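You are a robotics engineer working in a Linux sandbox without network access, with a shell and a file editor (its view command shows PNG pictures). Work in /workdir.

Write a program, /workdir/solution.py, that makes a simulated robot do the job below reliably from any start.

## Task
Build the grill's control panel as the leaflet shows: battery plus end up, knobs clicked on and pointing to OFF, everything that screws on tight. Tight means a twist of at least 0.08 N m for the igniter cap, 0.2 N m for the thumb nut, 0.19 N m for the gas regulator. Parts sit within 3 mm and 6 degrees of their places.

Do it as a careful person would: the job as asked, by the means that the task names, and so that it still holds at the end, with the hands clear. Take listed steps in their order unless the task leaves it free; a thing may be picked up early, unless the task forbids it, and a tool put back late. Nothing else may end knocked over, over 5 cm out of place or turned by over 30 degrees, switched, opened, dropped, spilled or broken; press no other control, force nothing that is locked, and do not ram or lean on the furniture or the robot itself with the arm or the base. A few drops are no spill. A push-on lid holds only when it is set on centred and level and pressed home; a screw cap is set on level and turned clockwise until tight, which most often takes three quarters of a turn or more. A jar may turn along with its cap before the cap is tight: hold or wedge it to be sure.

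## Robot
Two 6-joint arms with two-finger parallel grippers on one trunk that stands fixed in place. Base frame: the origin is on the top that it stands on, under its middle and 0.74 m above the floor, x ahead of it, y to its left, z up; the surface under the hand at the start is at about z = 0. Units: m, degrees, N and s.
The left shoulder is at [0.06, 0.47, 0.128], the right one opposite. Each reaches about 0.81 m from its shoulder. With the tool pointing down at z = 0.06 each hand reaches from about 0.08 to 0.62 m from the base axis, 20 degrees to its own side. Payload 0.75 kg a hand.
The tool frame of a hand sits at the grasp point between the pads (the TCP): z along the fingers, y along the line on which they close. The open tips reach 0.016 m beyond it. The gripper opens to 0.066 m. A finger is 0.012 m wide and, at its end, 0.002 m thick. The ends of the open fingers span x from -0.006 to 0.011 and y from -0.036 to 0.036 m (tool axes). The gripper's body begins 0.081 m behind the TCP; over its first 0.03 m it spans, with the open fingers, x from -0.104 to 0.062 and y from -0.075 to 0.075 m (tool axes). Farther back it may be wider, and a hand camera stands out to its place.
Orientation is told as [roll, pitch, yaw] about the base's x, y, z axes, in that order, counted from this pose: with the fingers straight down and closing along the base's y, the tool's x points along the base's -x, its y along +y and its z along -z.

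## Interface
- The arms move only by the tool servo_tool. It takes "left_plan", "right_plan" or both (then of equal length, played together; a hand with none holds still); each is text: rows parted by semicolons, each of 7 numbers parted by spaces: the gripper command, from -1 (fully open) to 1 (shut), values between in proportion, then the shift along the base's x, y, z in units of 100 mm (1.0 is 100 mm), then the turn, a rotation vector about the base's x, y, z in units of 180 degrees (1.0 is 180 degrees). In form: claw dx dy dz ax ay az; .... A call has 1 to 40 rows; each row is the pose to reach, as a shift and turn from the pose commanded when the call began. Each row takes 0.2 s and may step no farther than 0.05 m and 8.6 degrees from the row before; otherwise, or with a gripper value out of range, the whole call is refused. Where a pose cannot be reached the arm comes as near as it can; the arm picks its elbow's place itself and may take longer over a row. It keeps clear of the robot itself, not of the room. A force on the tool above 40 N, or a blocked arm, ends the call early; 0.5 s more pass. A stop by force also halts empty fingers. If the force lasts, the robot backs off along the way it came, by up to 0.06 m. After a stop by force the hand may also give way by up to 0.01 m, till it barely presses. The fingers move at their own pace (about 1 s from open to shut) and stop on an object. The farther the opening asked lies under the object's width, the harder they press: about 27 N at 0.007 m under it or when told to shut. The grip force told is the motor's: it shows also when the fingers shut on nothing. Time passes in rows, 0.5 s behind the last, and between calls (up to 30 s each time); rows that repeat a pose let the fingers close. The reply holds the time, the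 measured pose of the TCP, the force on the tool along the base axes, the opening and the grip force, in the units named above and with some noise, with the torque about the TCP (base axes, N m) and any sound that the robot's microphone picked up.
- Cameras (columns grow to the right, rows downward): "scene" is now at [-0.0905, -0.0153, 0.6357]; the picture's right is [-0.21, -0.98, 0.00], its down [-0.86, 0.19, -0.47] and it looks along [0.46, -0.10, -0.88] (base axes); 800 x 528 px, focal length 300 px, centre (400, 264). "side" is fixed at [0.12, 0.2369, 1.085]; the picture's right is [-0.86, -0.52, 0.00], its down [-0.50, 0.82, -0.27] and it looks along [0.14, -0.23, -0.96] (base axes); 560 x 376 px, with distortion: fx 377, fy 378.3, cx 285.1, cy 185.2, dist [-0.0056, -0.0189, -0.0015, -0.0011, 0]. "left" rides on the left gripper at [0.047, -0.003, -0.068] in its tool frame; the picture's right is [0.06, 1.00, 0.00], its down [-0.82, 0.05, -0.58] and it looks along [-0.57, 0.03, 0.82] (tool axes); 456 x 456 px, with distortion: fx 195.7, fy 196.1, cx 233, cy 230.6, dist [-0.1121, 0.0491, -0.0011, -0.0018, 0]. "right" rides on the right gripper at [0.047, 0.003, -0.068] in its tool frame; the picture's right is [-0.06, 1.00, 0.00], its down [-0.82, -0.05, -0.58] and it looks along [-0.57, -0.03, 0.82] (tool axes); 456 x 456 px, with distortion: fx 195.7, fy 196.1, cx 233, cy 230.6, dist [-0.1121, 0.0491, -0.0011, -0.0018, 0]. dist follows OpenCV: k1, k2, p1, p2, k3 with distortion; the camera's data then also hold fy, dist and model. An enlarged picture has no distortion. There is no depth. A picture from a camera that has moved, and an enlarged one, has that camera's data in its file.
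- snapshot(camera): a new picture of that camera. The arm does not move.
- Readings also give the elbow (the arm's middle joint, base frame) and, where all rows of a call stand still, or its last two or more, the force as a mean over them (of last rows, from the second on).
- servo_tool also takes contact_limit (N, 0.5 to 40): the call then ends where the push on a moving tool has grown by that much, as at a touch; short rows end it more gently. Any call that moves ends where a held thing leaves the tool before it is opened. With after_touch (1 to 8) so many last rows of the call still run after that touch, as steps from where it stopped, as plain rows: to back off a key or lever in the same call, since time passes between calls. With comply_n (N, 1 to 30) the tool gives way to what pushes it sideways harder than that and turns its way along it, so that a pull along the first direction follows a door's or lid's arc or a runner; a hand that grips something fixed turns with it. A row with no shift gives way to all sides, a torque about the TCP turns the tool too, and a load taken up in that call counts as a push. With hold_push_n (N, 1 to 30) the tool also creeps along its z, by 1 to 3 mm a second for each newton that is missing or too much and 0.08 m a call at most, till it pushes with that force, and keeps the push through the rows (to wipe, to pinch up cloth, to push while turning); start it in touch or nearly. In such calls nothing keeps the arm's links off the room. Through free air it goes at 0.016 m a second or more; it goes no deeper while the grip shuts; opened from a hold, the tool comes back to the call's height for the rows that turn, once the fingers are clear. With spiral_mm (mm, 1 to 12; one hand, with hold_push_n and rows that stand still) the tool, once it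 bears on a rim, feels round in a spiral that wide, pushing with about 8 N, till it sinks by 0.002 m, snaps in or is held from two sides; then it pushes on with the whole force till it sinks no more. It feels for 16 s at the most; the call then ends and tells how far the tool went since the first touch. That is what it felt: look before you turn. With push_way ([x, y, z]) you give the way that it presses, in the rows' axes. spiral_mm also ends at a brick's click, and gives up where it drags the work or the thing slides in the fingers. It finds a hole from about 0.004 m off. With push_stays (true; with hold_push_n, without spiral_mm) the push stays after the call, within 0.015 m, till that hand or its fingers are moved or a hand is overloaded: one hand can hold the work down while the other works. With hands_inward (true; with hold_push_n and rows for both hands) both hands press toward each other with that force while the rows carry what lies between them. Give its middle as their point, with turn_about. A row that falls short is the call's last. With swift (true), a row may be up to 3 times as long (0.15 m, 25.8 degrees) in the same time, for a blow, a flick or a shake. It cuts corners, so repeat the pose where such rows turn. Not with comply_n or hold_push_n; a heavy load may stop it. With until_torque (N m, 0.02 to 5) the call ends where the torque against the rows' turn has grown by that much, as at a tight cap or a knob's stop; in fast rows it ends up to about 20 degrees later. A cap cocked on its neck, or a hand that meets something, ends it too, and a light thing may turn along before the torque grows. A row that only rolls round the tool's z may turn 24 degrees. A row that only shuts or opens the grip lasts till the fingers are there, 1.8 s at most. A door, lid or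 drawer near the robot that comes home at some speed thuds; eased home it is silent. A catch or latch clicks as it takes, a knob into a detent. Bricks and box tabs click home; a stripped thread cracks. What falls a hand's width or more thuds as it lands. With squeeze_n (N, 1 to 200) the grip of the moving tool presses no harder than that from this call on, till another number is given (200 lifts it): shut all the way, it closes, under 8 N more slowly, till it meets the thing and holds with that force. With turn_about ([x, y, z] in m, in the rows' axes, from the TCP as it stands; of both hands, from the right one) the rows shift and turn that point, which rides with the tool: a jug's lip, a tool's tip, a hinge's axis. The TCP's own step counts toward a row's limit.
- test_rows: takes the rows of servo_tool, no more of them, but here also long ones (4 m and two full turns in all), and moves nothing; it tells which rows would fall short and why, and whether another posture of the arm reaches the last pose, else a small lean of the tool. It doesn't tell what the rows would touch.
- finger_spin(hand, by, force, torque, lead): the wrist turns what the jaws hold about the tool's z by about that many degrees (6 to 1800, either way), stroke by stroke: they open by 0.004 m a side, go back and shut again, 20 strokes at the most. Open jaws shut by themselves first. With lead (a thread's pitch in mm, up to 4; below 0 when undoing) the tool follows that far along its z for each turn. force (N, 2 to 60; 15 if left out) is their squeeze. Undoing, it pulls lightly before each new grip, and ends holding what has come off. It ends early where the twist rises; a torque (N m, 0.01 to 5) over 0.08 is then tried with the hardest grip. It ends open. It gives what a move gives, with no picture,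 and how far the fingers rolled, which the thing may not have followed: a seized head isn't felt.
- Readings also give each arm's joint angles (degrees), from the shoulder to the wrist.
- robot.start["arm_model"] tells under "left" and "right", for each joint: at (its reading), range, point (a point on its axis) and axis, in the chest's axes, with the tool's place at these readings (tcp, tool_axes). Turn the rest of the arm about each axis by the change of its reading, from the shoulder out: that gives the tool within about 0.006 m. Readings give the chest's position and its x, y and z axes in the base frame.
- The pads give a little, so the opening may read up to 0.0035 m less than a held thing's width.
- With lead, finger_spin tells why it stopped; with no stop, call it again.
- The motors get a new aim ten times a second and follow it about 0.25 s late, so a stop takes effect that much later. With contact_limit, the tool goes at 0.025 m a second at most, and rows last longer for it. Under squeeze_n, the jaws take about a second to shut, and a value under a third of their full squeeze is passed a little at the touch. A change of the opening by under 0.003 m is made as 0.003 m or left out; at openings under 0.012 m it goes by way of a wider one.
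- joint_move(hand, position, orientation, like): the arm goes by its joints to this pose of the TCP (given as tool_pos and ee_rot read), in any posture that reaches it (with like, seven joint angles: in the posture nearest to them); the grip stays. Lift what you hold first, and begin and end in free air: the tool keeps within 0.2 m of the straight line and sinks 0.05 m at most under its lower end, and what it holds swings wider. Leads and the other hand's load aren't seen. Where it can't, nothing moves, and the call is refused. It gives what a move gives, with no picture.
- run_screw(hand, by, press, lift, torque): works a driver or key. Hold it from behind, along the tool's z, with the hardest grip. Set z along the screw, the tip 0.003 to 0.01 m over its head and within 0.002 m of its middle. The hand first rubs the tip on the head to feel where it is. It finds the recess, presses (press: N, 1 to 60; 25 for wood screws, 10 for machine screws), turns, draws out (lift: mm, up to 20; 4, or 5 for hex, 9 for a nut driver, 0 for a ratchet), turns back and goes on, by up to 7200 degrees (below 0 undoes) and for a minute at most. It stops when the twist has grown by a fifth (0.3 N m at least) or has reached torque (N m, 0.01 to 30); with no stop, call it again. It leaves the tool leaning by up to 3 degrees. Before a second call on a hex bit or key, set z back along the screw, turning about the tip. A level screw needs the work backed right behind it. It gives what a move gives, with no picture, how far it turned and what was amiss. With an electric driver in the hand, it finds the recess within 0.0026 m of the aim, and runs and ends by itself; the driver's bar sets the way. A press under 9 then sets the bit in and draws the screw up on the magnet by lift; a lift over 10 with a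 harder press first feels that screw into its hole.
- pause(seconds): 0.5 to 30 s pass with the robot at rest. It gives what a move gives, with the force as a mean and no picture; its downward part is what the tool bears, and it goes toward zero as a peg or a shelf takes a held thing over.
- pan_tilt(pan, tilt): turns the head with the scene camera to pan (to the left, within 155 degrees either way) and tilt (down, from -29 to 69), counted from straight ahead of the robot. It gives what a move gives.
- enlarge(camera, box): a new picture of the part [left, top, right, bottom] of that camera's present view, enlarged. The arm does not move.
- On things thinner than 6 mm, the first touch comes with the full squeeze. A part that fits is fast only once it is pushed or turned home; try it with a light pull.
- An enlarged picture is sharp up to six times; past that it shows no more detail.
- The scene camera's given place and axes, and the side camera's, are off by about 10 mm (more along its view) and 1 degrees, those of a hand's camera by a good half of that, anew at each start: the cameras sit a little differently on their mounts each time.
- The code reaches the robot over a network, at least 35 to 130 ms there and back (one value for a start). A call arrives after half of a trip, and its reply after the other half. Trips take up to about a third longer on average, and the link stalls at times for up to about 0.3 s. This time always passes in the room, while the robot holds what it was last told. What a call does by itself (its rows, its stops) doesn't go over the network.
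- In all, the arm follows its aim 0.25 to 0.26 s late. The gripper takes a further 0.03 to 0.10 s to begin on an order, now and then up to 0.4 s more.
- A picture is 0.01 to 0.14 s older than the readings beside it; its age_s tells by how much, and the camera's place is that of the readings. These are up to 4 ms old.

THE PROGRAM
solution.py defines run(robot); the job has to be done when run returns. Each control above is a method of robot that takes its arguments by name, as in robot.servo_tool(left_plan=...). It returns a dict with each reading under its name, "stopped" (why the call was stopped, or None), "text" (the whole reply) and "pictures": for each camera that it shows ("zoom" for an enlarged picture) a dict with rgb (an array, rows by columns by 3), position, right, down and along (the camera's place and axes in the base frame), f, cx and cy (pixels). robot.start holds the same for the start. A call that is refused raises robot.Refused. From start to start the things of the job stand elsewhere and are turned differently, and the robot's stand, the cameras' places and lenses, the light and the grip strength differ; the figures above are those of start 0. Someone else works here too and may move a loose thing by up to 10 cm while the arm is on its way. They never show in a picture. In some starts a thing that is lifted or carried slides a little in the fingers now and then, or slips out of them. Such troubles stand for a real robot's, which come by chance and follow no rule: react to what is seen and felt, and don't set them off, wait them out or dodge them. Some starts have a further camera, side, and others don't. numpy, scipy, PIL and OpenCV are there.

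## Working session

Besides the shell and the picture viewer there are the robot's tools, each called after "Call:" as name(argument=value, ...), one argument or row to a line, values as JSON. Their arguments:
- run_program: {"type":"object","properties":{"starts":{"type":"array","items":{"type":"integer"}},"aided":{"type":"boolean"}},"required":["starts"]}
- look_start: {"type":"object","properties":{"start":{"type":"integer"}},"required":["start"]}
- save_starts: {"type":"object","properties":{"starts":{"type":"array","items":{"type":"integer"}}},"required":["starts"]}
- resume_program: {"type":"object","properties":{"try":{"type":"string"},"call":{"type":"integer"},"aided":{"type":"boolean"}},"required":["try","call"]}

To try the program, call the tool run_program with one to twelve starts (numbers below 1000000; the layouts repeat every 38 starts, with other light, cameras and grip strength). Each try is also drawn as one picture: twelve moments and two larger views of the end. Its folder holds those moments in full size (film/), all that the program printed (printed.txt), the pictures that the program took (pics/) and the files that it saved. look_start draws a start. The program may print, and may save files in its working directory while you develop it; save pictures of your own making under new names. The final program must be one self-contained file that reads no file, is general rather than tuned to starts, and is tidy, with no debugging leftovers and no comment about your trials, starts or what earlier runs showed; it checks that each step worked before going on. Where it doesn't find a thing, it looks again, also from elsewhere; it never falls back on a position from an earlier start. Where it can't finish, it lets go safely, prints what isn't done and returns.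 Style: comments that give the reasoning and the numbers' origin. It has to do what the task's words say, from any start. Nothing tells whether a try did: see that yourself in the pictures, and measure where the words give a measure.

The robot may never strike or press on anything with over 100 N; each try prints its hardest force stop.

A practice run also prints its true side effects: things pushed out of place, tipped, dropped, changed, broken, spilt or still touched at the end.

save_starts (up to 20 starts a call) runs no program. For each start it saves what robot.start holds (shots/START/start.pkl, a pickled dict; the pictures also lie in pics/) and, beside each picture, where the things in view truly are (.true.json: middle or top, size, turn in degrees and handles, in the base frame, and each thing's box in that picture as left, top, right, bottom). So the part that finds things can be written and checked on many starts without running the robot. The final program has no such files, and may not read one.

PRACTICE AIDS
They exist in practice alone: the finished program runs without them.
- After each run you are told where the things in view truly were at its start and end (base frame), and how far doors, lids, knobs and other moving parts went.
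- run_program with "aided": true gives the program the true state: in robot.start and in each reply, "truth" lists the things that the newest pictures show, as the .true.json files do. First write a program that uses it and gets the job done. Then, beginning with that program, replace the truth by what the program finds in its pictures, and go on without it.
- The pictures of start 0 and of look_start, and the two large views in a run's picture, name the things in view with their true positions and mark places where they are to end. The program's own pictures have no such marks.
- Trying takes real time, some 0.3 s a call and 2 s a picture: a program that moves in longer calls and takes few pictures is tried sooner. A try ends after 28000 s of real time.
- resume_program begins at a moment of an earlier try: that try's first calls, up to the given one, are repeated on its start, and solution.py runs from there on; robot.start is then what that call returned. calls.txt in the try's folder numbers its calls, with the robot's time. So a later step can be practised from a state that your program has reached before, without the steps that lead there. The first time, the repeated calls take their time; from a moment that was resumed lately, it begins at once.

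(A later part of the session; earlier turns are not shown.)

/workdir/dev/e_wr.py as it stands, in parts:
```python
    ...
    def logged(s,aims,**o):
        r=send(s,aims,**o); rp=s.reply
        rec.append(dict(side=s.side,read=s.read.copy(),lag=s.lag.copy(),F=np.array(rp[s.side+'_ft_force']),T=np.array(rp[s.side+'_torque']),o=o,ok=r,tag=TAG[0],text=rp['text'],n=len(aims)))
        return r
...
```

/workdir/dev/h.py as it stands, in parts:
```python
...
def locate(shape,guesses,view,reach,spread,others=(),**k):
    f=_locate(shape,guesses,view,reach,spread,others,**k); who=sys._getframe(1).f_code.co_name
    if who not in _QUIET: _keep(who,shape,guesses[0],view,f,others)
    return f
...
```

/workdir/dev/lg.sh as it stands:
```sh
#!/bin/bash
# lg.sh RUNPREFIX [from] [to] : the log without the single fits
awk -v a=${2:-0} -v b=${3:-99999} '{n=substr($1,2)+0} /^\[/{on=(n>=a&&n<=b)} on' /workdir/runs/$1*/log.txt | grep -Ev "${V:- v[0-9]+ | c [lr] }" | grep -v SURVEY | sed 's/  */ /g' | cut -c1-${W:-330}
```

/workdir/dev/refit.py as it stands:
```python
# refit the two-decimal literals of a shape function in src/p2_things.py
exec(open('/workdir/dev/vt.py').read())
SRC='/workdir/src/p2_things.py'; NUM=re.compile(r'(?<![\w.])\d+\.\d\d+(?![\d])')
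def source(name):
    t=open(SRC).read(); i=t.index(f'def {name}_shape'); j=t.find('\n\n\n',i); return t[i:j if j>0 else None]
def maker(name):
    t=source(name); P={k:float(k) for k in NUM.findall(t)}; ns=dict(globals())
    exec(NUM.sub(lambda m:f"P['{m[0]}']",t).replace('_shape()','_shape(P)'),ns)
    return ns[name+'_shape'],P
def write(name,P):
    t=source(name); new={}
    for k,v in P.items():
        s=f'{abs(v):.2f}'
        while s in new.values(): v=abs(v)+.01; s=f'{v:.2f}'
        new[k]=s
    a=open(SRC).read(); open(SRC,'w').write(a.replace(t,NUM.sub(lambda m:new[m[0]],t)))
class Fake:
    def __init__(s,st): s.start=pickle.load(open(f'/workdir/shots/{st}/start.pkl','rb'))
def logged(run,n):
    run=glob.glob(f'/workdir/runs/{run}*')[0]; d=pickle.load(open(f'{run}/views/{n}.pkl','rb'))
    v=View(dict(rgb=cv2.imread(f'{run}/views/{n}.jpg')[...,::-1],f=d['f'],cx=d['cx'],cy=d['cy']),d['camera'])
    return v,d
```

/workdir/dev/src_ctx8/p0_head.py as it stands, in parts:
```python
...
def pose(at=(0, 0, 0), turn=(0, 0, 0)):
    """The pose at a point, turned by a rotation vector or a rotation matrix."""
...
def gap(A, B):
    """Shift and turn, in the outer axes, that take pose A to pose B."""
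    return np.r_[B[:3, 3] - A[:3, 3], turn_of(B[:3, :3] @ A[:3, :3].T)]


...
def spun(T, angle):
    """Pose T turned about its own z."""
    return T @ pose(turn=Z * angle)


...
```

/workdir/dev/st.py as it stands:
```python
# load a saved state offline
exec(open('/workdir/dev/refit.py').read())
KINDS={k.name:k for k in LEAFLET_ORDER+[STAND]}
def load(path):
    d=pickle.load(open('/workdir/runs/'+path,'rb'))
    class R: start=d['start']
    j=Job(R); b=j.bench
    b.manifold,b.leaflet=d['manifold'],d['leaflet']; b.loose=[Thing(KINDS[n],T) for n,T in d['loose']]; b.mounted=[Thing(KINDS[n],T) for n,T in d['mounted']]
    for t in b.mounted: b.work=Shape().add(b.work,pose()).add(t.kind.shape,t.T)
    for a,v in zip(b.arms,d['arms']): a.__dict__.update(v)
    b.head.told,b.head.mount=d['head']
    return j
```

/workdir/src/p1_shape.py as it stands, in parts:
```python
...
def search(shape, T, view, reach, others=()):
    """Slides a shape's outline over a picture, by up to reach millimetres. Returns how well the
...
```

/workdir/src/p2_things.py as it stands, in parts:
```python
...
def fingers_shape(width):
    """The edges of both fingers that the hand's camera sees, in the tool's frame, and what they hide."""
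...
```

Call:
run_program(
  starts=[10,11,12,13,14,15],
  aided=true,
)

```text
start 10: the program ran to its end; ended at 1610 s after 1158 calls; force stops 0; side effects: none; picture: runs/040_start10/film.png
truly, at the start (base frame, m): gas manifold middle [0.351, 0.133, 0.036], turned -90.0 degrees; gas valve middle [0.074, 0.149, 0.031], turned 175.0 degrees; knob bezel middle [0.48, 0.41, 0.007], turned 158.0 degrees; gas valve middle [0.254, 0.115, 0.031], turned -152.0 degrees; knob bezel middle [0.167, 0.15, 0.007], turned 18.0 degrees; gas valve middle [0.16, 0.585, 0.031], turned 168.0 degrees; knob bezel middle [0.236, -0.041, 0.007], turned -44.0 degrees; spark igniter middle [0.246, 0.329, 0.026], turned 160.0 degrees; igniter battery middle [0.473, -0.113, 0.025], turned 94.0 degrees; front panel middle [0.484, 0.156, 0.007], turned -92.0 degrees; burner knob middle [0.167, -0.094, 0.013], turned 100.0 degrees; burner knob middle [0.182, 0.057, 0.013], turned -123.0 degrees; burner knob middle [0.35, -0.221, 0.013], turned -16.0 degrees; thumb nut middle [0.194, 0.225, 0.008], turned -88.0 degrees; thumb nut middle [0.415, -0.229, 0.008], turned -125.0 degrees; igniter cap middle [0.269, -0.177, 0.015], turned 149.0 degrees
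truly, at the end (base frame, m): gas manifold middle [0.349, 0.132, 0.036], turned -90.0 degrees; gas valve middle [0.357, 0.127, 0.051], turned -90.0 degrees; knob bezel middle [0.349, 0.189, 0.06], turned -112.0 degrees; gas valve middle [0.357, 0.189, 0.051], turned -90.0 degrees; knob bezel middle [0.349, 0.127, 0.06], turned 3.0 degrees; gas valve middle [0.356, 0.065, 0.051], turned -90.0 degrees; knob bezel middle [0.349, 0.065, 0.06], turned -75.0 degrees; spark igniter middle [0.348, 0.0, 0.046], turned -93.0 degrees; igniter battery middle [0.348, -0.001, 0.055], turned 117.0 degrees; front panel middle [0.348, 0.098, 0.052], turned -90.0 degrees; burner knob middle [0.349, 0.065, 0.081], turned -91.0 degrees; burner knob middle [0.35, 0.189, 0.081], turned -90.0 degrees; burner knob middle [0.35, 0.127, 0.081], turned -91.0 degrees; thumb nut middle [0.35, 0.242, 0.066], turned -109.0 degrees; thumb nut middle [0.348, -0.048, 0.066], turned -150.0 degrees; igniter cap middle [0.348, 0.0, 0.077], turned 101.0 degrees
All parts are mounted.
mounted 16 cpu 1010 wall 2111

start 11: the program ran to its end; ended at 1356 s after 970 calls; force stops 0; side effects: none; picture: runs/040_start11/film.png
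truly, at the start (base frame, m): gas manifold middle [0.326, 0.123, 0.036], turned -90.0 degrees; gas valve middle [0.409, 0.527, 0.031], turned 88.0 degrees; knob bezel middle [0.215, -0.097, 0.007], turned 149.0 degrees; gas valve middle [0.205, 0.337, 0.031], turned -159.0 degrees; knob bezel middle [0.126, 0.199, 0.007], turned 156.0 degrees; gas valve middle [0.197, 0.409, 0.031], turned -35.0 degrees; knob bezel middle [0.222, 0.22, 0.007], turned 164.0 degrees; spark igniter middle [0.251, 0.544, 0.026], turned 174.0 degrees; igniter battery middle [0.22, 0.062, 0.025], turned 2.0 degrees; front panel middle [0.455, 0.148, 0.007], turned -92.0 degrees; burner knob middle [0.492, -0.087, 0.013], turned -69.0 degrees; burner knob middle [0.426, -0.118, 0.013], turned -104.0 degrees; burner knob middle [0.254, -0.203, 0.013], turned -56.0 degrees; thumb nut middle [0.36, -0.226, 0.008], turned -44.0 degrees; thumb nut middle [0.147, -0.059, 0.008], turned 94.0 degrees; igniter cap middle [0.445, -0.31, 0.015], turned -143.0 degrees
truly, at the end (base frame, m): gas manifold middle [0.322, 0.123, 0.036], turned -90.0 degrees; gas valve middle [0.329, 0.18, 0.051], turned -90.0 degrees; knob bezel middle [0.322, 0.058, 0.06], turned 119.0 degrees; gas valve middle [0.329, 0.119, 0.051], turned -90.0 degrees; knob bezel middle [0.321, 0.118, 0.06], turned 140.0 degrees; gas valve middle [0.329, 0.057, 0.051], turned -90.0 degrees; knob bezel middle [0.321, 0.18, 0.06], turned 150.0 degrees; spark igniter middle [0.322, -0.01, 0.046], turned -93.0 degrees; igniter battery middle [0.322, -0.009, 0.055], turned 58.0 degrees; front panel middle [0.321, 0.089, 0.052], turned -90.0 degrees; burner knob middle [0.322, 0.057, 0.081], turned -90.0 degrees; burner knob middle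 [0.322, 0.119, 0.081], turned -90.0 degrees; burner knob middle [0.322, 0.18, 0.081], turned -90.0 degrees; thumb nut middle [0.321, 0.233, 0.066], turned 99.0 degrees; thumb nut middle [0.322, -0.057, 0.066], turned 84.0 degrees; igniter cap middle [0.322, -0.01, 0.077], turned -101.0 degrees
All parts are mounted.
mounted 16 cpu 67 wall 1128

start 12: the program ran to its end; ended at 1548 s after 1191 calls; force stops 0; side effects: none; picture: runs/040_start12/film.png
truly, at the start (base frame, m): gas manifold middle [0.326, 0.026, 0.036], turned -84.0 degrees; gas valve middle [0.145, 0.324, 0.031], turned -53.0 degrees; knob bezel middle [0.243, 0.486, 0.007], turned -30.0 degrees; gas valve middle [0.042, 0.148, 0.031], turned -57.0 degrees; knob bezel middle [0.271, 0.279, 0.007], turned -61.0 degrees; gas valve middle [0.324, 0.437, 0.031], turned -2.0 degrees; knob bezel middle [0.211, -0.124, 0.007], turned -12.0 degrees; spark igniter middle [0.53, 0.091, 0.026], turned -156.0 degrees; igniter battery middle [0.353, -0.378, 0.025], turned -40.0 degrees; front panel middle [0.459, 0.014, 0.007], turned -92.0 degrees; burner knob middle [0.13, 0.052, 0.013], turned -159.0 degrees; burner knob middle [0.463, -0.244, 0.013], turned 113.0 degrees; burner knob middle [0.205, -0.286, 0.013], turned 130.0 degrees; thumb nut middle [0.147, -0.318, 0.008], turned 2.0 degrees; thumb nut middle [0.276, -0.385, 0.008], turned 38.0 degrees; igniter cap middle [0.208, -0.211, 0.015], turned -169.0 degrees
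truly, at the end (base frame, m): gas manifold middle [0.323, 0.026, 0.036], turned -84.0 degrees; knob bezel middle [0.324, 0.02, 0.06], turned -24.0 degrees; gas valve middle [0.337, -0.04, 0.051], turned -85.0 degrees; knob bezel middle [0.318, 0.083, 0.06], turned 4.0 degrees; gas valve middle [0.325, 0.083, 0.051], turned -84.0 degrees; knob bezel middle [0.332, -0.041, 0.06], turned 54.0 degrees; spark igniter middle [0.337, -0.106, 0.046], turned 93.0 degrees; igniter battery middle [0.337, -0.106, 0.055], turned 22.0 degrees; front panel middle [0.328, -0.009, 0.052], turned -84.0 degrees; burner knob middle [0.324, 0.021, 0.081], turned -84.0 degrees; burner knob middle [0.318, 0.083, 0.081], turned -85.0 degrees; burner knob middle [0.33, -0.04, 0.081], turned -85.0 degrees; thumb nut middle [0.312, 0.136, 0.066], turned -47.0 degrees; thumb nut middle [0.342, -0.153, 0.066], turned 144.0 degrees; igniter cap middle [0.337, -0.106, 0.077], turned -63.0 degrees; gas regulator middle [0.306, 0.198, 0.067], turned -130.0 degrees
! 316 the left arm stopped: stopped in row 6 (left hand): the held thing left the tool; the commanded pose is now the measured one
All parts are mounted.
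mounted 16 cpu 84 wall 1247

start 13: the program ran to its end; ended at 1377 s after 907 calls; force stops 0; side effects: none; picture: runs/040_start13/film.png
truly, at the start (base frame, m): gas manifold middle [0.321, -0.023, 0.036], turned -88.0 degrees; gas valve middle [0.201, 0.316, 0.031], turned -84.0 degrees; knob bezel middle [0.326, 0.243, 0.007], turned -62.0 degrees; gas valve middle [0.368, 0.36, 0.031], turned -55.0 degrees; knob bezel middle [0.186, -0.112, 0.007], turned -85.0 degrees; gas valve middle [0.211, -0.045, 0.031], turned 52.0 degrees; knob bezel middle [0.088, -0.017, 0.007], turned -11.0 degrees; spark igniter middle [0.438, 0.195, 0.026], turned 115.0 degrees; igniter battery middle [0.325, -0.417, 0.025], turned 47.0 degrees; front panel middle [0.502, -0.068, 0.007], turned -87.0 degrees; burner knob middle [0.501, -0.349, 0.013], turned -180.0 degrees; burner knob middle [0.27, -0.314, 0.013], turned -162.0 degrees; burner knob middle [0.451, -0.429, 0.013], turned -132.0 degrees; thumb nut middle [0.023, -0.194, 0.008], turned 53.0 degrees; thumb nut middle [0.366, -0.262, 0.008], turned 80.0 degrees; igniter cap middle [0.264, -0.544, 0.015], turned -47.0 degrees
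truly, at the end (base frame, m): gas manifold middle [0.32, -0.023, 0.036], turned -88.0 degrees; gas valve middle [0.328, -0.027, 0.051], turned -88.0 degrees; knob bezel middle [0.319, 0.035, 0.06], turned 30.0 degrees; gas valve middle [0.326, 0.035, 0.051], turned -88.0 degrees; knob bezel middle [0.321, -0.026, 0.06], turned -71.0 degrees; gas valve middle [0.331, -0.088, 0.051], turned -88.0 degrees; knob bezel middle [0.324, -0.088, 0.06], turned 7.0 degrees; spark igniter middle [0.326, -0.156, 0.046], turned 89.0 degrees; igniter battery middle [0.326, -0.155, 0.055], turned 77.0 degrees; front panel middle [0.322, -0.057, 0.052], turned -88.0 degrees; burner knob middle [0.321, -0.028, 0.081], turned -89.0 degrees; burner knob middle [0.324, -0.089, 0.081], turned -88.0 degrees; burner knob middle [0.319, 0.034, 0.081], turned -88.0 degrees; thumb nut middle [0.327, -0.202, 0.066], turned 12.0 degrees; thumb nut middle [0.316, 0.087, 0.066], turned -44.0 degrees; igniter cap middle [0.326, -0.156, 0.077], turned 12.0 degrees
All parts are mounted.
mounted 16 cpu 66 wall 1077

start 14: the program ran to its end; ended at 1797 s after 1304 calls; force stops 1, the hardest at 40 N; side effects: none; picture: runs/040_start14/film.png
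truly, at the start (base frame, m): gas manifold middle [0.34, 0.045, 0.036], turned -90.0 degrees; gas valve middle [0.245, 0.379, 0.031], turned 52.0 degrees; knob bezel middle [0.226, 0.109, 0.007], turned -36.0 degrees; gas valve middle [0.533, 0.293, 0.031], turned -85.0 degrees; knob bezel middle [0.23, 0.253, 0.007], turned 115.0 degrees; gas valve middle [0.241, 0.315, 0.031], turned 178.0 degrees; knob bezel middle [0.151, -0.273, 0.007], turned -32.0 degrees; spark igniter middle [0.473, 0.245, 0.026], turned 14.0 degrees; igniter battery middle [0.365, -0.286, 0.025], turned 97.0 degrees; front panel middle [0.477, 0.023, 0.007], turned -97.0 degrees; burner knob middle [0.359, -0.369, 0.013], turned -55.0 degrees; burner knob middle [0.458, -0.324, 0.013], turned 125.0 degrees; burner knob middle [0.508, -0.241, 0.013], turned 37.0 degrees; thumb nut middle [0.266, -0.188, 0.008], turned -35.0 degrees; thumb nut middle [0.043, -0.094, 0.008], turned -171.0 degrees; igniter cap middle [0.433, -0.185, 0.015], turned 86.0 degrees
truly, at the end (base frame, m): gas manifold middle [0.339, 0.045, 0.036], turned -90.0 degrees; gas valve middle [0.346, 0.04, 0.051], turned -90.0 degrees; knob bezel middle [0.339, 0.04, 0.06], turned -66.0 degrees; gas valve middle [0.347, -0.022, 0.051], turned -90.0 degrees; knob bezel middle [0.338, 0.103, 0.06], turned 102.0 degrees; gas valve middle [0.345, 0.102, 0.051], turned -91.0 degrees; knob bezel middle [0.34, -0.021, 0.06], turned -2.0 degrees; spark igniter middle [0.339, -0.088, 0.046], turned -93.0 degrees; igniter battery middle [0.34, -0.087, 0.055], turned 177.0 degrees; front panel middle [0.339, 0.011, 0.052], turned -90.0 degrees; burner knob middle [0.34, -0.022, 0.081], turned -90.0 degrees; burner knob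 middle [0.339, 0.04, 0.081], turned -90.0 degrees; burner knob middle [0.338, 0.102, 0.081], turned -90.0 degrees; thumb nut middle [0.338, 0.155, 0.066], turned -86.0 degrees; thumb nut middle [0.34, -0.135, 0.066], turned -134.0 degrees; igniter cap middle [0.339, -0.088, 0.077], turned -7.0 degrees
! 207 the igniter does not show in the fingers
! 357 the left arm stopped: stopped in row 5 (left hand): the force on the tool passed its limit at 40 N (the readings are from after the stop); the commanded pose is now the measured one
! 633 the right arm stopped: stopped in row 6 (right hand): the held thing left the tool; the commanded pose is now the measured one
! 1068 no hand can take the battery
! 1209 the regulator is not where it was
All parts are mounted.
mounted 16 cpu 151 wall 1484

start 15: the program ran to its end; ended at 1385 s after 935 calls; force stops 0; side effects: none; picture: runs/040_start15/film.png
truly, at the start (base frame, m): gas manifold middle [0.325, 0.142, 0.036], turned -92.0 degrees; gas valve middle [0.359, 0.614, 0.031], turned -126.0 degrees; knob bezel middle [0.41, 0.423, 0.007], turned 84.0 degrees; gas valve middle [0.098, 0.339, 0.031], turned 32.0 degrees; knob bezel middle [0.225, -0.137, 0.007], turned 116.0 degrees; gas valve middle [0.512, 0.37, 0.031], turned -33.0 degrees; knob bezel middle [0.475, -0.106, 0.007], turned 66.0 degrees; spark igniter middle [0.069, 0.245, 0.026], turned -49.0 degrees; igniter battery middle [0.127, 0.105, 0.025], turned -163.0 degrees; front panel middle [0.454, 0.123, 0.007], turned -89.0 degrees; burner knob middle [0.31, -0.219, 0.013], turned 35.0 degrees; burner knob middle [0.124, -0.303, 0.013], turned 25.0 degrees; burner knob middle [0.411, -0.272, 0.013], turned -32.0 degrees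; thumb nut middle [0.402, -0.126, 0.008], turned 167.0 degrees; thumb nut middle [0.426, -0.177, 0.008], turned -21.0 degrees; igniter cap middle [0.203, 0.126, 0.015], turned -84.0 degrees
truly, at the end (base frame, m): gas manifold middle [0.325, 0.142, 0.036], turned -92.0 degrees; gas valve middle [0.332, 0.137, 0.051], turned -91.0 degrees; knob bezel middle [0.326, 0.198, 0.06], turned 83.0 degrees; gas valve middle [0.331, 0.076, 0.051], turned -92.0 degrees; knob bezel middle [0.323, 0.076, 0.06], turned -5.0 degrees; gas valve middle [0.333, 0.199, 0.051], turned -92.0 degrees; knob bezel middle [0.324, 0.137, 0.06], turned -41.0 degrees; spark igniter middle [0.321, 0.01, 0.046], turned 86.0 degrees; igniter battery middle [0.321, 0.009, 0.055], turned -105.0 degrees; front panel middle [0.324, 0.107, 0.052], turned -91.0 degrees; burner knob middle [0.326, 0.199, 0.081], turned -92.0 degrees; burner knob middle [0.324, 0.076, 0.081], turned -92.0 degrees; burner knob middle [0.325, 0.137, 0.081], turned -91.0 degrees; thumb nut middle [0.32, -0.037, 0.066], turned 115.0 degrees; thumb nut middle [0.328, 0.252, 0.066], turned 164.0 degrees; igniter cap middle [0.321, 0.009, 0.077], turned -103.0 degrees
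All parts are mounted.
mounted 16 cpu 96 wall 1134
```

```bash
cd /workdir && cat > dev/sm.py <<'EOF'
# summary of insertions: sm.py RUN...
import sys,glob,re,numpy as np,collections
num=lambda s:np.array(re.findall(r'-?\d+\.?\d*',s),float)
R=collections.defaultdict(list); H=[]; P=[]
for f in sorted(sum([glob.glob(f'/workdir/runs/{a}*/log.txt') for a in sys.argv[1:]],[])):
    run=f.split('/')[-2]; cur=[]; kind=None; nb=0
    for l in open(f):
        if 'PICK' in l: kind=re.search(r'PICK (.*?) (left|right)',l)[1]; cur=[]; nb=0
        if ' lowered ' in l: cur.append(float(l.split('lowered')[1].split()[0])); call=l.split()[0]
        if ' hover ' in l: H.append(num(l.split('hover')[1].split('el')[0])[:3])
        if ' pushed ' in l and 'True' in l: P.append(int(l.split('pushed')[1].split()[0]))
        if ' SUNK ' in l:
            R[kind+('2' if kind=='bezel' and nb else '')].append((cur,run[4:],call,'True' in l)); cur=[]; nb+='True' in l
for k,r in R.items():
    ok=[x[0][-1] for x in r if x[3]]
    print(k,len(r),'first',sum(len(x[0])==1 for x in r),'final h',np.quantile(ok,[0,.5,1]).round(1))
    for x in r:
        if len(x[0])>1: print('     ',x[1],x[2],x[3],np.round(x[0],1).tolist())
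H=np.array(H); print('hover xy',np.quantile(np.hypot(H[:,0],H[:,1]),[.5,.9,1]).round(1),'z',np.quantile(H[:,2],[0,.1,.5,.9,1]).round(1)); print('click at',collections.Counter(P))
EOF
python3 dev/sm.py 040
```

```text
valve 18 first 18 final h [-0.6 -0.2  0.9]
igniter 7 first 6 final h [-1.7 -0.6 -0.1]
      start14 [323] False [5.9, 5.4, 5.6, 5.5, 5.1]
panel 6 first 6 final h [0.  0.7 1.3]
thumb nut 12 first 12 final h [-1.1  0.5  1.5]
bezel 18 first 18 final h [-6.6 -4.8 -2.3]
bezel2 18 first 18 final h [-0.9 -0.2  1.2]
knob 18 first 18 final h [-2.8 -1.1 -0.5]
battery 6 first 6 final h [0.  0.5 1.3]
igniter cap 6 first 6 final h [-1.3 -0.9  1.5]
regulator 6 first 6 final h [-0.1  0.4  0.8]
hover xy [0.5 0.9 2.2] z [-2.4 -1.1 -0.1  1.4  2.4]
click at Counter({12: 18})
```

```bash
cd /workdir && W=210 dev/lg.sh 040_start14 195 208; echo ...; V=" v[0-9]+ " W=210 dev/lg.sh 040_start14 335 360
```

```text
[195] aligned [ 2.2 1. 24.7 0.4 -0.1 0.1] hold-nominal [ 0.3 -0.1 -0.9 -0.1 0.3 -0.4] TRUE [132. 2. 71.] foot 45 yaw 0 tilt 0
[197] held True [ 0.3 -0.2 -0.9 0. 0.3 -0.3] w 20.0 true-est [-2.2 6.8 0.4] 0
[202] hover [ 0.6 0.2 1.4 -0.1 -0. 0.2] el 38.98 TRUE [132. 0. 61.] foot 35 yaw -6 tilt 1
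[204] lowered 7.9 [ 1.4 -3.3 7.9 -1. -0.3 0.4] F [ 4.1 -8.9 11.1] TRUE [134. 1. 54.] foot 27 yaw -6 tilt 3
[207] held False [ 0.3 -0.2 -0.9 0. 0.3 -0.3] w 19.8 true-est [-1.3 6.9 0.5] 5
[207] SETBACK the igniter does not show in the fingers TRUE [131. -1. 66.] foot 39 yaw -7 tilt 5
[207] RECOVER
[207] SETDOWN [539.8 420.1 0.2] tilt 0.47
...
[335] c l 17 at [336. -86.4 92.5] cmd-read [ 0.6 -2.6 -3.2 -1.5 0.5 -0.5] F [0.3 0.6 2. ] w 20.0 el 56.8
[336] c l 16 at [337.2 -85.4 90.9] cmd-read [ 2.1 -1.8 -3.3 -1.5 0.4 -0.3] F [ 0. -0.8 2.7] w 20.0 el 56.4
[336] hover [ 0.2 0.3 -0. 0.2 0. 0.1] el 56.37 TRUE [133. 0. 60.] foot 34 yaw 0 tilt 0
[337] c l 5 at [337.1 -85.7 77. ] cmd-read [ 1.7 -2. -1.3 -1.6 0.5 -0.2] F [ 1.2 -3.1 2. ] w 20.0 el 58.1
[338] c l 4 at [337.5 -86.5 76.3] cmd-read [ 0.6 -1.5 -6.8 -1.2 0.3 -0.5] F [ 2.4 -3.4 8.7] w 20.0 el 58.3
[338] lowered -0.58 [ 0.4 -1.4 -0.6 -0.3 0. 0.2] F [ 2.4 -3.4 8.7] TRUE [134. 0. 46.] foot 20 yaw 0 tilt 0
[338] SUNK igniter True
[339] c l 2 at [337.5 -86.6 76.3] cmd-read [ 1. -2.5 -3.3 -1.4 0.4 -0.7] F [ 3.8 -4. 10. ] w 20.0 el 58.5
[340] c l 1 at [337.6 -86.4 75.6] cmd-read [ 0.9 -2.7 -2.6 -1.4 0.4 -0.7] F [-0.4 0.2 1.1] w 30.9 el 58.6
[341] c l 6 at [337.2 -85.7 101.3] cmd-read [ 1.7 -4.5 20.5 -3.5 -0.5 -0.5] F [ 1.3 -2. -3.9] w 30.9 el 55.2
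[343] inspected [ 0.8 -0.1 0.7 0.2 -0. 0. ] misfit 0.18
[343] MOUNTED igniter TRUE [134. 0. 46.] foot 20 yaw 0 tilt 0
[343] STATE 4 t None
[345] PICK panel left final True cost 22.23 w 58 [469.4 23.3 -0.7] tilt 0.33 q [ -44.5 56.6 38.8 -8.3 78.9 -126.2]
[346] c l 1 at [337.4 -86.5 104.4] cmd-read [ 1.5 -3.7 17.4 -3.1 -0.5 -0.5] F [ 7. -11.3 -1.2] w 65.8 el 55.2
[347] c l 10 at [477.3 25.5 47.5] cmd-read [-0.2 -3.1 -4.5 -0.9 0.7 -0.8] F [ 2.7 -2.3 3.2] w 65.8 el 35.0
[349] c l 2 at [475.3 25.2 34.7] cmd-read [ 1.4 -3.4 -2.6 -1.1 0.5 -0.7] F [-3.5 3.4 1.7] w 65.8 el 35.9
[350] c l 2 at [477.2 23.1 38.1] cmd-read [ 2.7 -2.9 6.5 -2. 0.1 -0.3] F [ 8.3 -9. 1.4] w 65.8 el 34.2
[351] c l 2 at [475.1 24.8 22. ] cmd-read [ 4.8 -3.6 16.8 -2.5 -0.6 -0.2] F [ 14.5 -14.6 -1.1] w 65.8 el 38.3
[353] c l 2 at [476.3 25.3 20.4] cmd-read [ 4.5 -4.7 15.8 -2.5 -1. -0.4] F [-0.8 0.7 -3.2] w 65.8 el 38.8
[354] c l 1 at [476.1 25.8 21.3] cmd-read [ 4.7 -5.2 14.9 -2.5 -0.8 -0.4] F [-5.4 5.8 0.1] w 57.7 el 39.5
[355] c l 4 at [477.3 24.9 35.4] cmd-read [ 4.1 -5. 14.2 -2.6 -0.8 -0.1] F [-8.1 7.7 -5.3] w 57.7 el 37.2
[356] held True [ 0.2 -0.2 1.1 0.1 -0.2 0. ] w 57.7 true-est [-1.5 -6.7 0.5] 0
[356] picked w 57.7 F 23.7 hold-nominal [ 0.2 -0.2 1.1 0.1 -0.2 0. ]
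[356] ALIGN [35. 0. 45.] q [ -57. 32.7 73.9 -6.3 65. -144.4]
[357] ! servo_tool {} (left hand): the force on the tool passed its limit at 40 N (th {'stops so far': '1, the hardest at 40 N'}
[357] c l 11 at [475.2 26.4 75.1] cmd-read [-198.5 -18.4 39. -0.6 3. 6.5] F [ 7.7 -7.8 -0.4] w 57.7 el 35.6
[357] SETBACK the left arm stopped: stopped in row 5 (left hand): the force on the tool passed its limit at 40 N (the readings are from after the stop); the commanded pose is now the measured one TRUE [ 21. 136
[357] RECOVER
[357] SETDOWN [540. 400. 0.2] tilt 0.37
[358] ! servo_tool {} {'stops so far': '1, the hardest at 40 N'}
[358] c l 39 at [545.9 392.4 62.8] cmd-read [-198.7 -14.9 24.2 -3.1 -4. 6.9] F [ 1.6 -1.1 -0.5] w 57.7 el 81.7
[359] held True [ 0.7 -0.1 1.6 0.1 -0.4 0.1] w 57.7 true-est [4.7 5.4 1.3] 2
[360] ! servo_tool {} {'stops so far': '1, the hardest at 40 N'}
[360] c l 2 at [542.4 394.1 24.6] cmd-read [-198. -15.1 24.2 -3.3 -3.7 6.9] F [2.2 0.8 0.5] w 57.7 el 87.3
```

```bash
cd /workdir && V=" c [lr] " W=190 dev/lg.sh 040_start14 186 194;  V=" v[0-9]+ " W=190 dev/lg.sh 040_start14 196 203; echo; W=190 dev/lg.sh 040_start14 250 334
```

```text
[186] v50 sight sup 0.85 568 moved [-0. -0.3 0.4 -0.3 0.1 0.1]
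[191] v51 sight_held sup 0.83 486 moved [-0.3 -0.1 0.1 0.1 0. 0.1]
[191] v52 sight_held sup 0.83 488 moved [30.8 -0.1 2. 0. 48. 0.1]
[191] held True [ 0.2 -0.1 -0.9 -0. 0.2 -0.3] w 20.0 true-est [-3.6 -5.2 1.2] 0
[191] picked w 20.0 F 23.8 hold-nominal [ 0.2 -0.1 -0.9 -0. 0.2 -0.3]
[191] ALIGN [133. 0. 20.] q [-64.4 50. 42.4 1.1 72.3 -3.9]
[193] v53 sight_held sup 0.85 488 moved [ 0.1 0. 0. -0.1 0. -0.1]
[193] v54 sight_held sup 0.85 488 moved [31.1 -0. 2.2 -0. 48. -0.1]
[193] held True [ 0.3 -0.1 -0.9 -0.1 0.3 -0.4] w 20.0 true-est [-2. 6.4 1.1] 13
[194] v55 sight_work sup 0.73 588 moved [ 1.4 -1. -0.3 -0.1 0. 0.1]
[196] c l 15 at [336.9 -93.1 91.1] cmd-read [ 0.5 -2.9 -0.4 0. -1.1 0.2] F [-2.5 4.1 2. ] w 20.0 el 36.5
[197] held True [ 0.3 -0.2 -0.9 0. 0.3 -0.3] w 20.0 true-est [-2.2 6.8 0.4] 0
[198] c l 14 at [338.4 -93. 83.1] cmd-read [ 0.4 -2.9 -0.7 -0. -1. 0.5] F [-2.4 5.9 0.4] w 20.0 el 38.8
[199] c l 17 at [336. -92.8 81.6] cmd-read [ 2.3 -3.3 0.4 -0. -1.1 0.4] F [-2.4 2.5 0.8] w 20.0 el 39.8
[200] c l 17 at [338.6 -93.3 83.4] cmd-read [ 2.3 -2.7 -0.3 0.1 -1. 0.1] F [-2.1 3.8 1.5] w 19.8 el 38.6
[201] c l 17 at [337.5 -94.3 83.8] cmd-read [ 1.8 -1.9 -1.4 0.3 -0.8 0.3] F [-0.9 2.2 0.7] w 19.8 el 38.7
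[202] c l 17 at [338.2 -92.9 84.1] cmd-read [ 1.8 -2. -2.9 0.5 -0.9 0.3] F [ 0.3 -2.5 2.8] w 19.8 el 38.9
[202] hover [ 0.6 0.2 1.4 -0.1 -0. 0.2] el 38.98 TRUE [132. 0. 61.] foot 35 yaw -6 tilt 1
[203] c l 6 at [338.3 -94.9 76.9] cmd-read [-0.2 -1.2 -7.7 0.8 -0.7 -0.2] F [ 3.5 -7.4 10.9] w 19.8 el 39.5

[271] riddles [[13.0, -360.0], [393.0, -297.0], [362.0, -282.0], [361.0, -284.0], [394.0, -300.0], [474.0, 53.0], [467.0, -8.0], [459.0, -74.0], [482.0, 114.0], [475.0, 53.0], [467.0, -9.0],
[273] PICK igniter left final True cost 24.27 w 20.5 [538.8 416.6 -1.7] tilt 0.69 q [ 0.3 27.9 86.9 -16.4 62.9 -92.7]
[283] held True [ 0.6 -0.2 -1.6 0.3 0.3 0.3] w 20.0 true-est [ 0.8 -7.2 0.9] 0
[283] picked w 20.0 F 24.1 hold-nominal [ 0.6 -0.2 -1.6 0.3 0.3 0.3]
[283] ALIGN [133. 0. 20.] q [ -61.4 51. 41. -7.5 75.3 -150.2]
[285] held True [-4.6 -0.1 1.1 -0.1 -6.1 1.9] w 20.0 true-est [-3. -7.9 7.3] 5
[287] aligned [ 2.6 0.8 31.7 -0.4 -0.2 0.6] hold-nominal [-4.6 -0.1 1.1 -0.1 -6.1 1.9] TRUE [132. 2. 71.] foot 45 yaw 0 tilt 2
[289] held True [-4.6 -0.2 1.4 -0.5 -5.8 2.9] w 20.0 true-est [-2. -8. 6.9] 1
[292] hover [ 0.3 -0. -0.5 -0.1 -0. 0.4] el 51.01 TRUE [133. 0. 53.] foot 27 yaw 1 tilt 1
[294] lowered 5.89 [ 1.3 -2.9 5.9 -0.9 -0.2 0.1] F [ 1.5 -1.7 14.5] TRUE [134. 0. 46.] foot 20 yaw 0 tilt 2
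[297] held True [-4.5 -0.1 1.8 -0.4 -5.2 2.5] w 20.0 true-est [-1.4 -7.9 6.6] 1
[300] hover [-0.7 -0.1 -0.6 -0. 0.2 -0.2] el 49.83 TRUE [132. -1. 54.] foot 28 yaw 0 tilt 1
[302] lowered 5.42 [ 1.7 -3.7 5.4 -1.3 -0.5 0.4] F [ 3.6 -5.7 13. ] TRUE [134. 1. 46.] foot 20 yaw 0 tilt 0
[305] held True [-5.8 -0. 1.2 -0.7 -6.8 2.7] w 20.0 true-est [-1.9 -6.9 6.1] 2
[306] hover [ 0.3 -0.4 0.2 -0. 0. -0.1] el 51.5 TRUE [135. 0. 55.] foot 29 yaw 0 tilt 0
[308] lowered 5.58 [ 0.9 -2.7 5.6 -1. -0.3 0.4] F [ 3.2 -4.1 13.5] TRUE [135. 0. 47.] foot 20 yaw 0 tilt 3
[311] held True [-6.3 -0.2 0.9 -0.6 -7.3 2.7] w 20.0 true-est [-1.8 -7.3 6.4] 1
[314] hover [-0.3 -0.5 1.1 0.1 -0. -0.2] el 52.82 TRUE [134. -2. 56.] foot 29 yaw -1 tilt 1
[316] lowered 5.48 [ 2.1 -2.8 5.5 -0.9 -0.1 0.4] F [ 3.3 -2.7 14. ] TRUE [135. 0. 46.] foot 20 yaw 0 tilt 2
[319] held True [-5.9 -0.2 1.4 -0.4 -6.2 2.5] w 20.0 true-est [-1.3 -7.5 5.9] 1
[321] hover [-0.2 -0.3 -0.9 0.2 0.1 0.1] el 49.91 TRUE [133. 1. 54.] foot 28 yaw 0 tilt 1
[323] lowered 5.09 [ 0.2 -3.4 5.1 -1.2 -0.2 0.1] F [ 2.7 -3.9 13. ] TRUE [135. 1. 46.] foot 20 yaw 0 tilt 2
[324] SUNK igniter False
[325] ALIGN [133. 0. 20.] q [ -60.6 44.6 53.6 -11.1 63.4 -149.4]
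[327] held True [-10.7 0.1 5.1 -1. -9.9 2.6] w 20.0 true-est [ 0.7 -7.9 0.9] 3
[329] aligned [ 0. -1.9 32.8 -0.5 -0.2 0.3] hold-nominal [-10.7 0.1 5.1 -1. -9.9 2.6] TRUE [135. -1. 79.] foot 53 yaw 0 tilt 1
[331] held True [-10.5 0.1 5.3 -1.1 -9.7 2.7] w 20.0 true-est [ 0.1 -7.5 0.6] 0
```

```bash
cd /workdir && V=" c [lr] " W=120 dev/lg.sh 040_start14 283 331 | grep "sight_held" | head -12; V=" c [lr] " W=120 dev/lg.sh 040_start14 207 207 | grep "sight_held"
cat > dev/t53.py <<'EOF'
# jumps of true-est within one hold
import sys,glob,re,numpy as np
num=lambda s:np.array(re.findall(r'-?\d+\.?\d*',s),float)
for f in sorted(sum([glob.glob(f'/workdir/runs/{a}*/log.txt') for a in sys.argv[1:]],[])):
    run=f.split('/')[-2]; prev=None
    for l in open(f):
        if 'PICK' in l: kind=re.search(r'PICK (.*?) (left|right)',l)[1]; prev=None
        if '   held ' in l and 'true-est [' in l:
            h=num(l.split('held')[1].split(' w ')[0]); t=num(l.split('true-est')[1])
            if prev is not None and (np.abs(h-prev[0])[:3].max()>1.5 or np.abs(h-prev[0])[3:].max()>2.5 or abs(t[2]-prev[1][2])>2.5 or 'False' in l):
                print(run,l.split()[0],kind,'False' in l,'dh',(h-prev[0]).round(1),'dz true-est',round(t[2]-prev[1][2],1))
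            prev=h,t
EOF
python3 dev/t53.py 040 037 035 034 | cut -c1-130
```

```text
[283] v66 sight_held sup 0.77 348 moved [-0.3 -0.2 0.1 0.3 0.1 0.1]
[283] v67 sight_held sup 0.77 349 moved [23.8 -0.2 16.2 0.3 48.1 0.3]
[285] v68 sight_held sup 0.4 347 moved [-0.7 0.3 0. -0.1 -0.3 -0.1]
[285] v69 sight_held sup 0.67 402 moved [18.9 0.1 19. -1. 41.6 1.4]
[289] v71 sight_held sup 0.69 395 moved [ 0.1 -0.1 0.3 -0.4 0.3 0.9]
[289] v72 sight_held sup 0.72 382 moved [24.4 -0.1 23. -0.1 49.4 -0.2]
[297] v73 sight_held sup 0.78 388 moved [ 0. 0.1 0.4 0.1 0.6 -0.3]
[297] v74 sight_held sup 0.79 380 moved [22.6 0.1 27.1 -0.1 48.8 -0.3]
[305] v75 sight_held sup 0.77 399 moved [-1.2 0.1 -0.6 -0.3 -1.6 0.1]
[305] v76 sight_held sup 0.58 409 moved [28.3 0.7 19.1 -0.1 47.7 0. ]
[311] v77 sight_held sup 0.78 400 moved [-0.6 -0.2 -0.3 0.2 -0.5 0.1]
[311] v78 sight_held sup 0.73 285 moved [23.2 0. 21.5 -0.1 47. -0. ]
[207] v58 sight_held sup 0.4 496 moved [ 1.2 0.6 -0.9 -0.5 0. -0.1]
[207] v59 sight_held sup 0.49 504 moved [37.9 0.2 -1.1 -0.5 57. -0.2]
034_start1 [275] thumb nut False dh [-0.1  0.   0.1 -0.1  0.1  0. ] dz true-est -2.6
034_start2 [454] thumb nut False dh [ 0.   0.2  0.1  0.1 -0.1  0.1] dz true-est 2.8
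034_start5 [428] bezel False dh [ 0.3  0.1  2.6 -0.4  3.7  0. ] dz true-est 0.4
034_start5 [458] bezel False dh [ 0.5  0.  -0.5  0.1 -0.1  0.1] dz true-est 2.7
034_start5 [571] knob False dh [ 1.4 -0.   4.5  0.2  3.7 -0.2] dz true-est 2.8
037_start11 [186] igniter False dh [ 0.2  0.3  3.  -0.5  0.6 -0.2] dz true-est -0.6
037_start11 [243] thumb nut False dh [-0.2  0.1  2.2  0.   1.  -0.1] dz true-est 1.6
037_start11 [750] bezel False dh [ 0.  -0.1  0.2 -0.  -0.3  0. ] dz true-est 2.6
037_start11 [873] knob False dh [-0.2 -0.1  4.1  0.4  1.3 -0.3] dz true-est -0.1
037_start11 [1184] battery False dh [12.7  0.4  4.7 -0.8 22.6  0. ] dz true-est -3.9
037_start11 [1248] battery False dh [12.2 -0.1  3.4  0.  21.2 -0. ] dz true-est -2.8
037_start12 [250] valve False dh [  1.4   0.2  -9.1  -1.6 -13.7  -0.1] dz true-est -2.2
037_start12 [317] valve False dh [  5.3  -0.2 -10.6   0.5  28.1   0.1] dz true-est 17.5
037_start12 [319] valve False dh [0.  0.  0.  0.1 0.2 0.1] dz true-est -17.6
037_start12 [419] valve False dh [ 0.7  0.2 -0.3 -0.4  2.5  0.1] dz true-est 29.4
037_start12 [425] valve False dh [  5.6   0.  -11.2   0.   45.2   0.2] dz true-est -29.9
037_start12 [523] valve False dh [ 5.5 -0.1 -8.6 -0.2 27.1  0.1] dz true-est 15.5
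037_start12 [525] valve False dh [ 0.   0.1 -0.1 -0.1  0.2  0.1] dz true-est -16.3
037_start12 [621] valve False dh [ 3.2  0.2 -1.2 -0.5 10.4  0.2] dz true-est 25.7
037_start12 [627] valve False dh [  5.1   0.  -13.2   0.2  47.1   0.3] dz true-est -26.7
037_start12 [725] valve False dh [ 2.5  0.2 -1.2 -0.8  7.7  0.3] dz true-est 27.7
037_start12 [732] valve False dh [ -0.6  -0.3 -13.1   0.9  39.6   0.1] dz true-est -27.4
037_start2 [534] thumb nut False dh [0.  0.  0.  0.1 0.  0.1] dz true-est 3.3
037_start2 [1090] battery False dh [14.4  0.4  3.6  0.2 23.4  0. ] dz true-est -1.9
037_start4 [204] valve False dh [-2.6  0.2 -2.1 -0.5 -9.3 -0.2] dz true-est 1.3
037_start4 [208] valve False dh [ -5.1  -0.4  -2.   -0.5 -18.4   0.1] dz true-est -1.4
037_start4 [334] valve False dh [ 5.9 -0.1 -6.5 -0.6 21.8  0.2] dz true-est -0.6
037_start4 [468] valve False dh [ 1.9  0.1 -0.3  0.2  5.9  0.1] dz true-est -0.2
037_start4 [596] valve True dh [0. 0. 0. 0. 0. 0.] dz true-est 24.1
037_start4 [598] valve True dh [0. 0. 0. 0. 0. 0.] dz true-est -39.2
037_start4 [721] valve False dh [ 1.7  0.1 -0.9 -0.3  5.6  0.1] dz true-est 28.4
037_start4 [729] valve False dh [  0.1  -0.4   7.9   1.4 -14.   -0.4] dz true-est -26.2
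037_start4 [877] valve False dh [ 0.1  0.2 -0.2  0.3 -0.4  0.4] dz true-est -5.6
037_start4 [899] valve False dh [ 0.4  0.1  1.7  0.  -1.1  0. ] dz true-est 0.5
037_start4 [903] valve False dh [-1.6 -0.1 20.1  0.2  0.4 -0.3] dz true-est 3.8
037_start4 [1042] panel False dh [ 0.5 -0.3  3.9 -0.3  0.7  0. ] dz true-est 1.5
037_start4 [1518] knob False dh [-0.5 -0.1  3.5  0.  -1.2  0.1] dz true-est 1.4
037_start6 [169] valve False dh [ 1.4  0.1  4.1  0.   0.9 -0.1] dz true-est -0.3
037_start6 [200] igniter False dh [ 0.7  0.1  0.3  0.9  0.8 -2.9] dz true-est -1.5
037_start6 [722] knob False dh [-0.3  0.   4.7 -0.1 -1.4 -0.1] dz true-est 0.4
037_start6 [806] battery False dh [-0.9  0.5 -2.2  0.  -4.6  0. ] dz true-est -10.3
037_start8 [916] battery False dh [ 2.9 -0.6  1.4  0.5  4.8  0. ] dz true-est 1.0
037_start8 [962] battery False dh [22.3 -0.7 -2.1  1.1 23.5  0.1] dz true-est 2.0
037_start8 [975] battery False dh [ 0.4  0.7 -9.8 -0.8 -0.7  0. ] dz true-est -0.3
037_start8 [1060] battery False dh [11.3  0.   3.3 -0.2 19.8 -0.1] dz true-est -3.3
037_start8 [1108] battery False dh [22.6  0.6 -1.6 -0.4 23.9  0. ] dz true-est 2.0
037_start8 [1154] battery False dh [25.2  0.  -0.4  0.1 27.4  0. ] dz true-est 1.4
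037_start8 [1199] battery False dh [21.5 -0.2  0.6  0.5 23.8  0. ] dz true-est -0.5
040_start11 [187] igniter False dh [-0.2  0.1  1.9 -0.1 -0.3 -0.1] dz true-est 1.0
040_start11 [272] thumb nut False dh [ 0.1  0.   3.   0.1 -0.1  0. ] dz true-est 0.0
040_start12 [540] thumb nut False dh [ 1.4 -0.1  2.9  0.   1.8  0.1] dz true-est -3.8
040_start12 [923] knob False dh [0.2 0.  3.7 0.  1.7 0. ] dz true-est -0.4
040_start14 [105] valve False dh [ 0.4  0.2  4.5 -0.3  0.5  0.2] dz true-est 0.8
040_start14 [207] igniter True dh [0. 0. 0. 0. 0. 0.] dz true-est 0.1
040_start14 [209] igniter False dh [ 4.   0.1 -1.3  0.5  5.5  1.9] dz true-est 1.0
040_start14 [285] igniter False dh [-5.2  0.1  2.7 -0.4 -6.4  1.6] dz true-est 6.4
040_start14 [327] igniter False dh [-4.8  0.3  3.7 -0.6 -3.7  0.1] dz true-est -5.0
040_start14 [431] panel False dh [ 6.5 -0.1  0.6  0.1 -0.5 -0.1] dz true-est -0.7
040_start14 [612] thumb nut False dh [ 0.1  0.  -0.1  0.  -0.1 -0.1] dz true-est 8.4
040_start15 [786] battery False dh [14.1 -0.6  3.9  0.4 17.2  0.1] dz true-est -0.6
```

```bash
cd /workdir && cat > dev/t54.py <<'EOF'
exec(open('/workdir/dev/st.py').read())
def wide(kind,hold,v,oth):
    shape=kind.shape
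    g=[pose(Z*(11+slide),Y*a)@pose(Z*-11)@hold for a in range(-48,49,6) for slide in (-4,0,4,8)]
    f=locate(shape,g,v,12,(4,.5,4,.7,8,.7),oth,tries=5)
    if kind.period:
        f2=locate(shape,[spun(f.T,a) for a in range(-16,17,4)],v,4,(4,.5,4,.7,8,6),oth)
        return f,f2
    return f,f
for run,ns in (('040_start14',(66,68,71,73,75,77,58,51,53)),):
  for n in ns:
    v,d=logged(run,n); k=KINDS[d['kind']]; oth=[(fingers_shape(round(d['width'])),pose(),1.5)]
    if n in(66,68): base=logged(run,66)[1]['T']
    if n==58: base=logged(run,51)[1]['T']
    t=time.time(); f,f2=wide(k,d['guess'],v,oth)
    print(n,'was %.2f'%d['sup'],gap(base,d['T']).round(1),'| %.2f'%f.support,gap(base,f.T).round(1),'| %.2f'%f2.support,gap(base,f2.T).round(1),round(time.time()-t,1))
EOF
OMP_NUM_THREADS=1 python3 dev/t54.py;  W=190 dev/lg.sh 040_start15 745 800
```

```text
66 was 0.77 [0. 0. 0. 0. 0. 0.] | 0.78 [-0.  -0.1  0.1  0.1  0.   0. ] | 0.77 [-0.1 -0.1  0.1  0.   0.1  0.3] 0.2
68 was 0.40 [-0.7  0.3  0.  -0.1 -0.3 -0.1] | 0.79 [-7.4 -0.   8.3 -0.5 -6.3  1.6] | 0.77 [-7.4 -0.3  8.2 -0.2 -6.4  1.9] 0.2
71 was 0.69 [-5.2 -0.   3.  -0.7 -6.1  2.6] | 0.80 [-6.9 -0.   9.2 -0.4 -5.   1.6] | 0.84 [-7.   0.1  9.4 -0.7 -4.9  1.6] 0.2
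73 was 0.78 [-5.1  0.1  3.4 -0.6 -5.5  2.3] | 0.80 [-7.2  0.1  8.9 -0.8 -5.3  2.4] | 0.81 [-7.2  0.2  9.1 -1.1 -5.2  2.4] 0.2
75 was 0.77 [-6.4  0.2  2.8 -1.  -7.1  2.4] | 0.59 [-8.4  0.2  8.2  0.6 -6.1  3. ] | 0.63 [-6.2 -1.4  9.4 -1.8 -4.1 11.1] 0.2
77 was 0.78 [-6.9  0.   2.5 -0.8 -7.6  2.4] | 0.95 [-9.3  0.2  8.2 -1.2 -7.4  2.5] | 0.96 [-9.2 -0.1  8.1 -0.8 -7.5  2.6] 0.2
58 was 0.40 [ 1.3  0.5 -0.9 -0.5  0.1 -0. ] | 0.52 [ 6.7  0.1 -3.5 -0.3  7.1 -0.2] | 0.56 [ 6.8 -0.1 -3.8 -0.8  6.9 -1.4] 0.2
51 was 0.83 [0. 0. 0. 0. 0. 0.] | 0.83 [-0.  -0.   0.1  0.   0.1  0. ] | 0.83 [-0.  -0.   0.1  0.   0.   0. ] 0.2
53 was 0.85 [ 0.1  0.   0.  -0.1  0.  -0.1] | 0.85 [ 0.   0.   0.  -0.1  0.  -0.1] | 0.85 [ 0.   0.   0.  -0.2  0.  -0.1] 0.2
[746] held True [ 0.7 -0.1 -0.3 0.1 0.2 -0.2] w 32.2 true-est [-0.6 -0.9 -1.6] 0
[749] aligned [-0.1 -2.1 31.5 -0.2 0.1 0.2] hold-nominal [ 0.7 -0.1 -0.3 0.1 0.2 -0.2] TRUE [ 69. 0.4 113. ] foot 100 yaw 0 tilt 0
[751] held True [ 0.7 -0.1 -0.3 0.1 0.3 -0.2] w 32.2 true-est [-0.4 -1.4 -1.3] 0
[757] hover [ 2.2 -0.3 2.1 0.1 -0.2 -0. ] el 42.27 TRUE [ 66.9 3.3 102. ] foot 89 yaw 0 tilt 0
[760] lowered -0.55 [ 0.4 0.6 1. 0.6 -0.1 0.1] F [-1.3 -1.7 4.1] TRUE [66. 1.3 82. ] foot 69 yaw 0 tilt 1
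[760] SUNK knob True
[761] ! servo_tool {} {'heard': 'snap'}
[761] pushed 12 at [325.2 69.9 94.7] F [ 1.3 1.2 19.6] True
[766] inspected [-0.3 0.9 -0.4 -0.1 0.1 -0.3] misfit 0.28
[766] MOUNTED knob TRUE [66. 1.3 81. ] foot 68 yaw 0 tilt 0
[766] STATE 13 t None
[769] PICK battery left final True cost 87.8 w 14 [138.4 109.7 1.7] tilt 15.32 q [-70.9 13.4 107.4 -16.4 64.9 -78.8]
[772] replan [128.9 103.1 -0.2] tilt 0.29 TRUE [ 43.9 -196.6 25. ] foot 0 yaw -71 tilt 0
[774] PICK battery left final True cost 53.79 w 14 [128.9 103.1 -0.2] tilt 0.29 q [-70.5 11.7 110. -17.2 60.9 -76.8]
[784] held True [-15.7 0.3 -5.1 -0.1 -17.4 -0. ] w 12.5 true-est [7.9 2. 0.8] 0
[784] picked w 12.5 F 33.1 hold-nominal [-15.7 0.3 -5.1 -0.1 -17.4 -0. ]
[784] ALIGN [133. 0. 30.] q [ -50. 25.1 87.8 -33.9 52.8 -106.3]
[786] held True [-1.6 -0.3 -1.2 0.3 -0.2 0.1] w 12.5 true-est [0.8 2. 0.2] 18
[789] aligned [-2.7 -1.6 59.8 0. 0.5 -0.1] hold-nominal [-1.6 -0.3 -1.2 0.3 -0.2 0.1] TRUE [135.2 -2.3 115. ] foot 89 yaw -12 tilt 0
[791] held True [-1.6 -0.3 -1.2 0.3 -0.1 0.1] w 12.5 true-est [1.2 1.8 0.6] 1
[794] hover [ 0. -0.7 -0.3 -0.3 -0.2 -0.4] el 68.57 TRUE [134.1 0.7 100. ] foot 75 yaw -12 tilt 1
[800] lowered 0.27 [ 0.3 -0.6 0.3 -0. 0.1 0.5] F [-1.2 2.3 7.8] TRUE [134.1 0.7 55. ] foot 30 yaw -11 tilt 0
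[800] SUNK battery True
```

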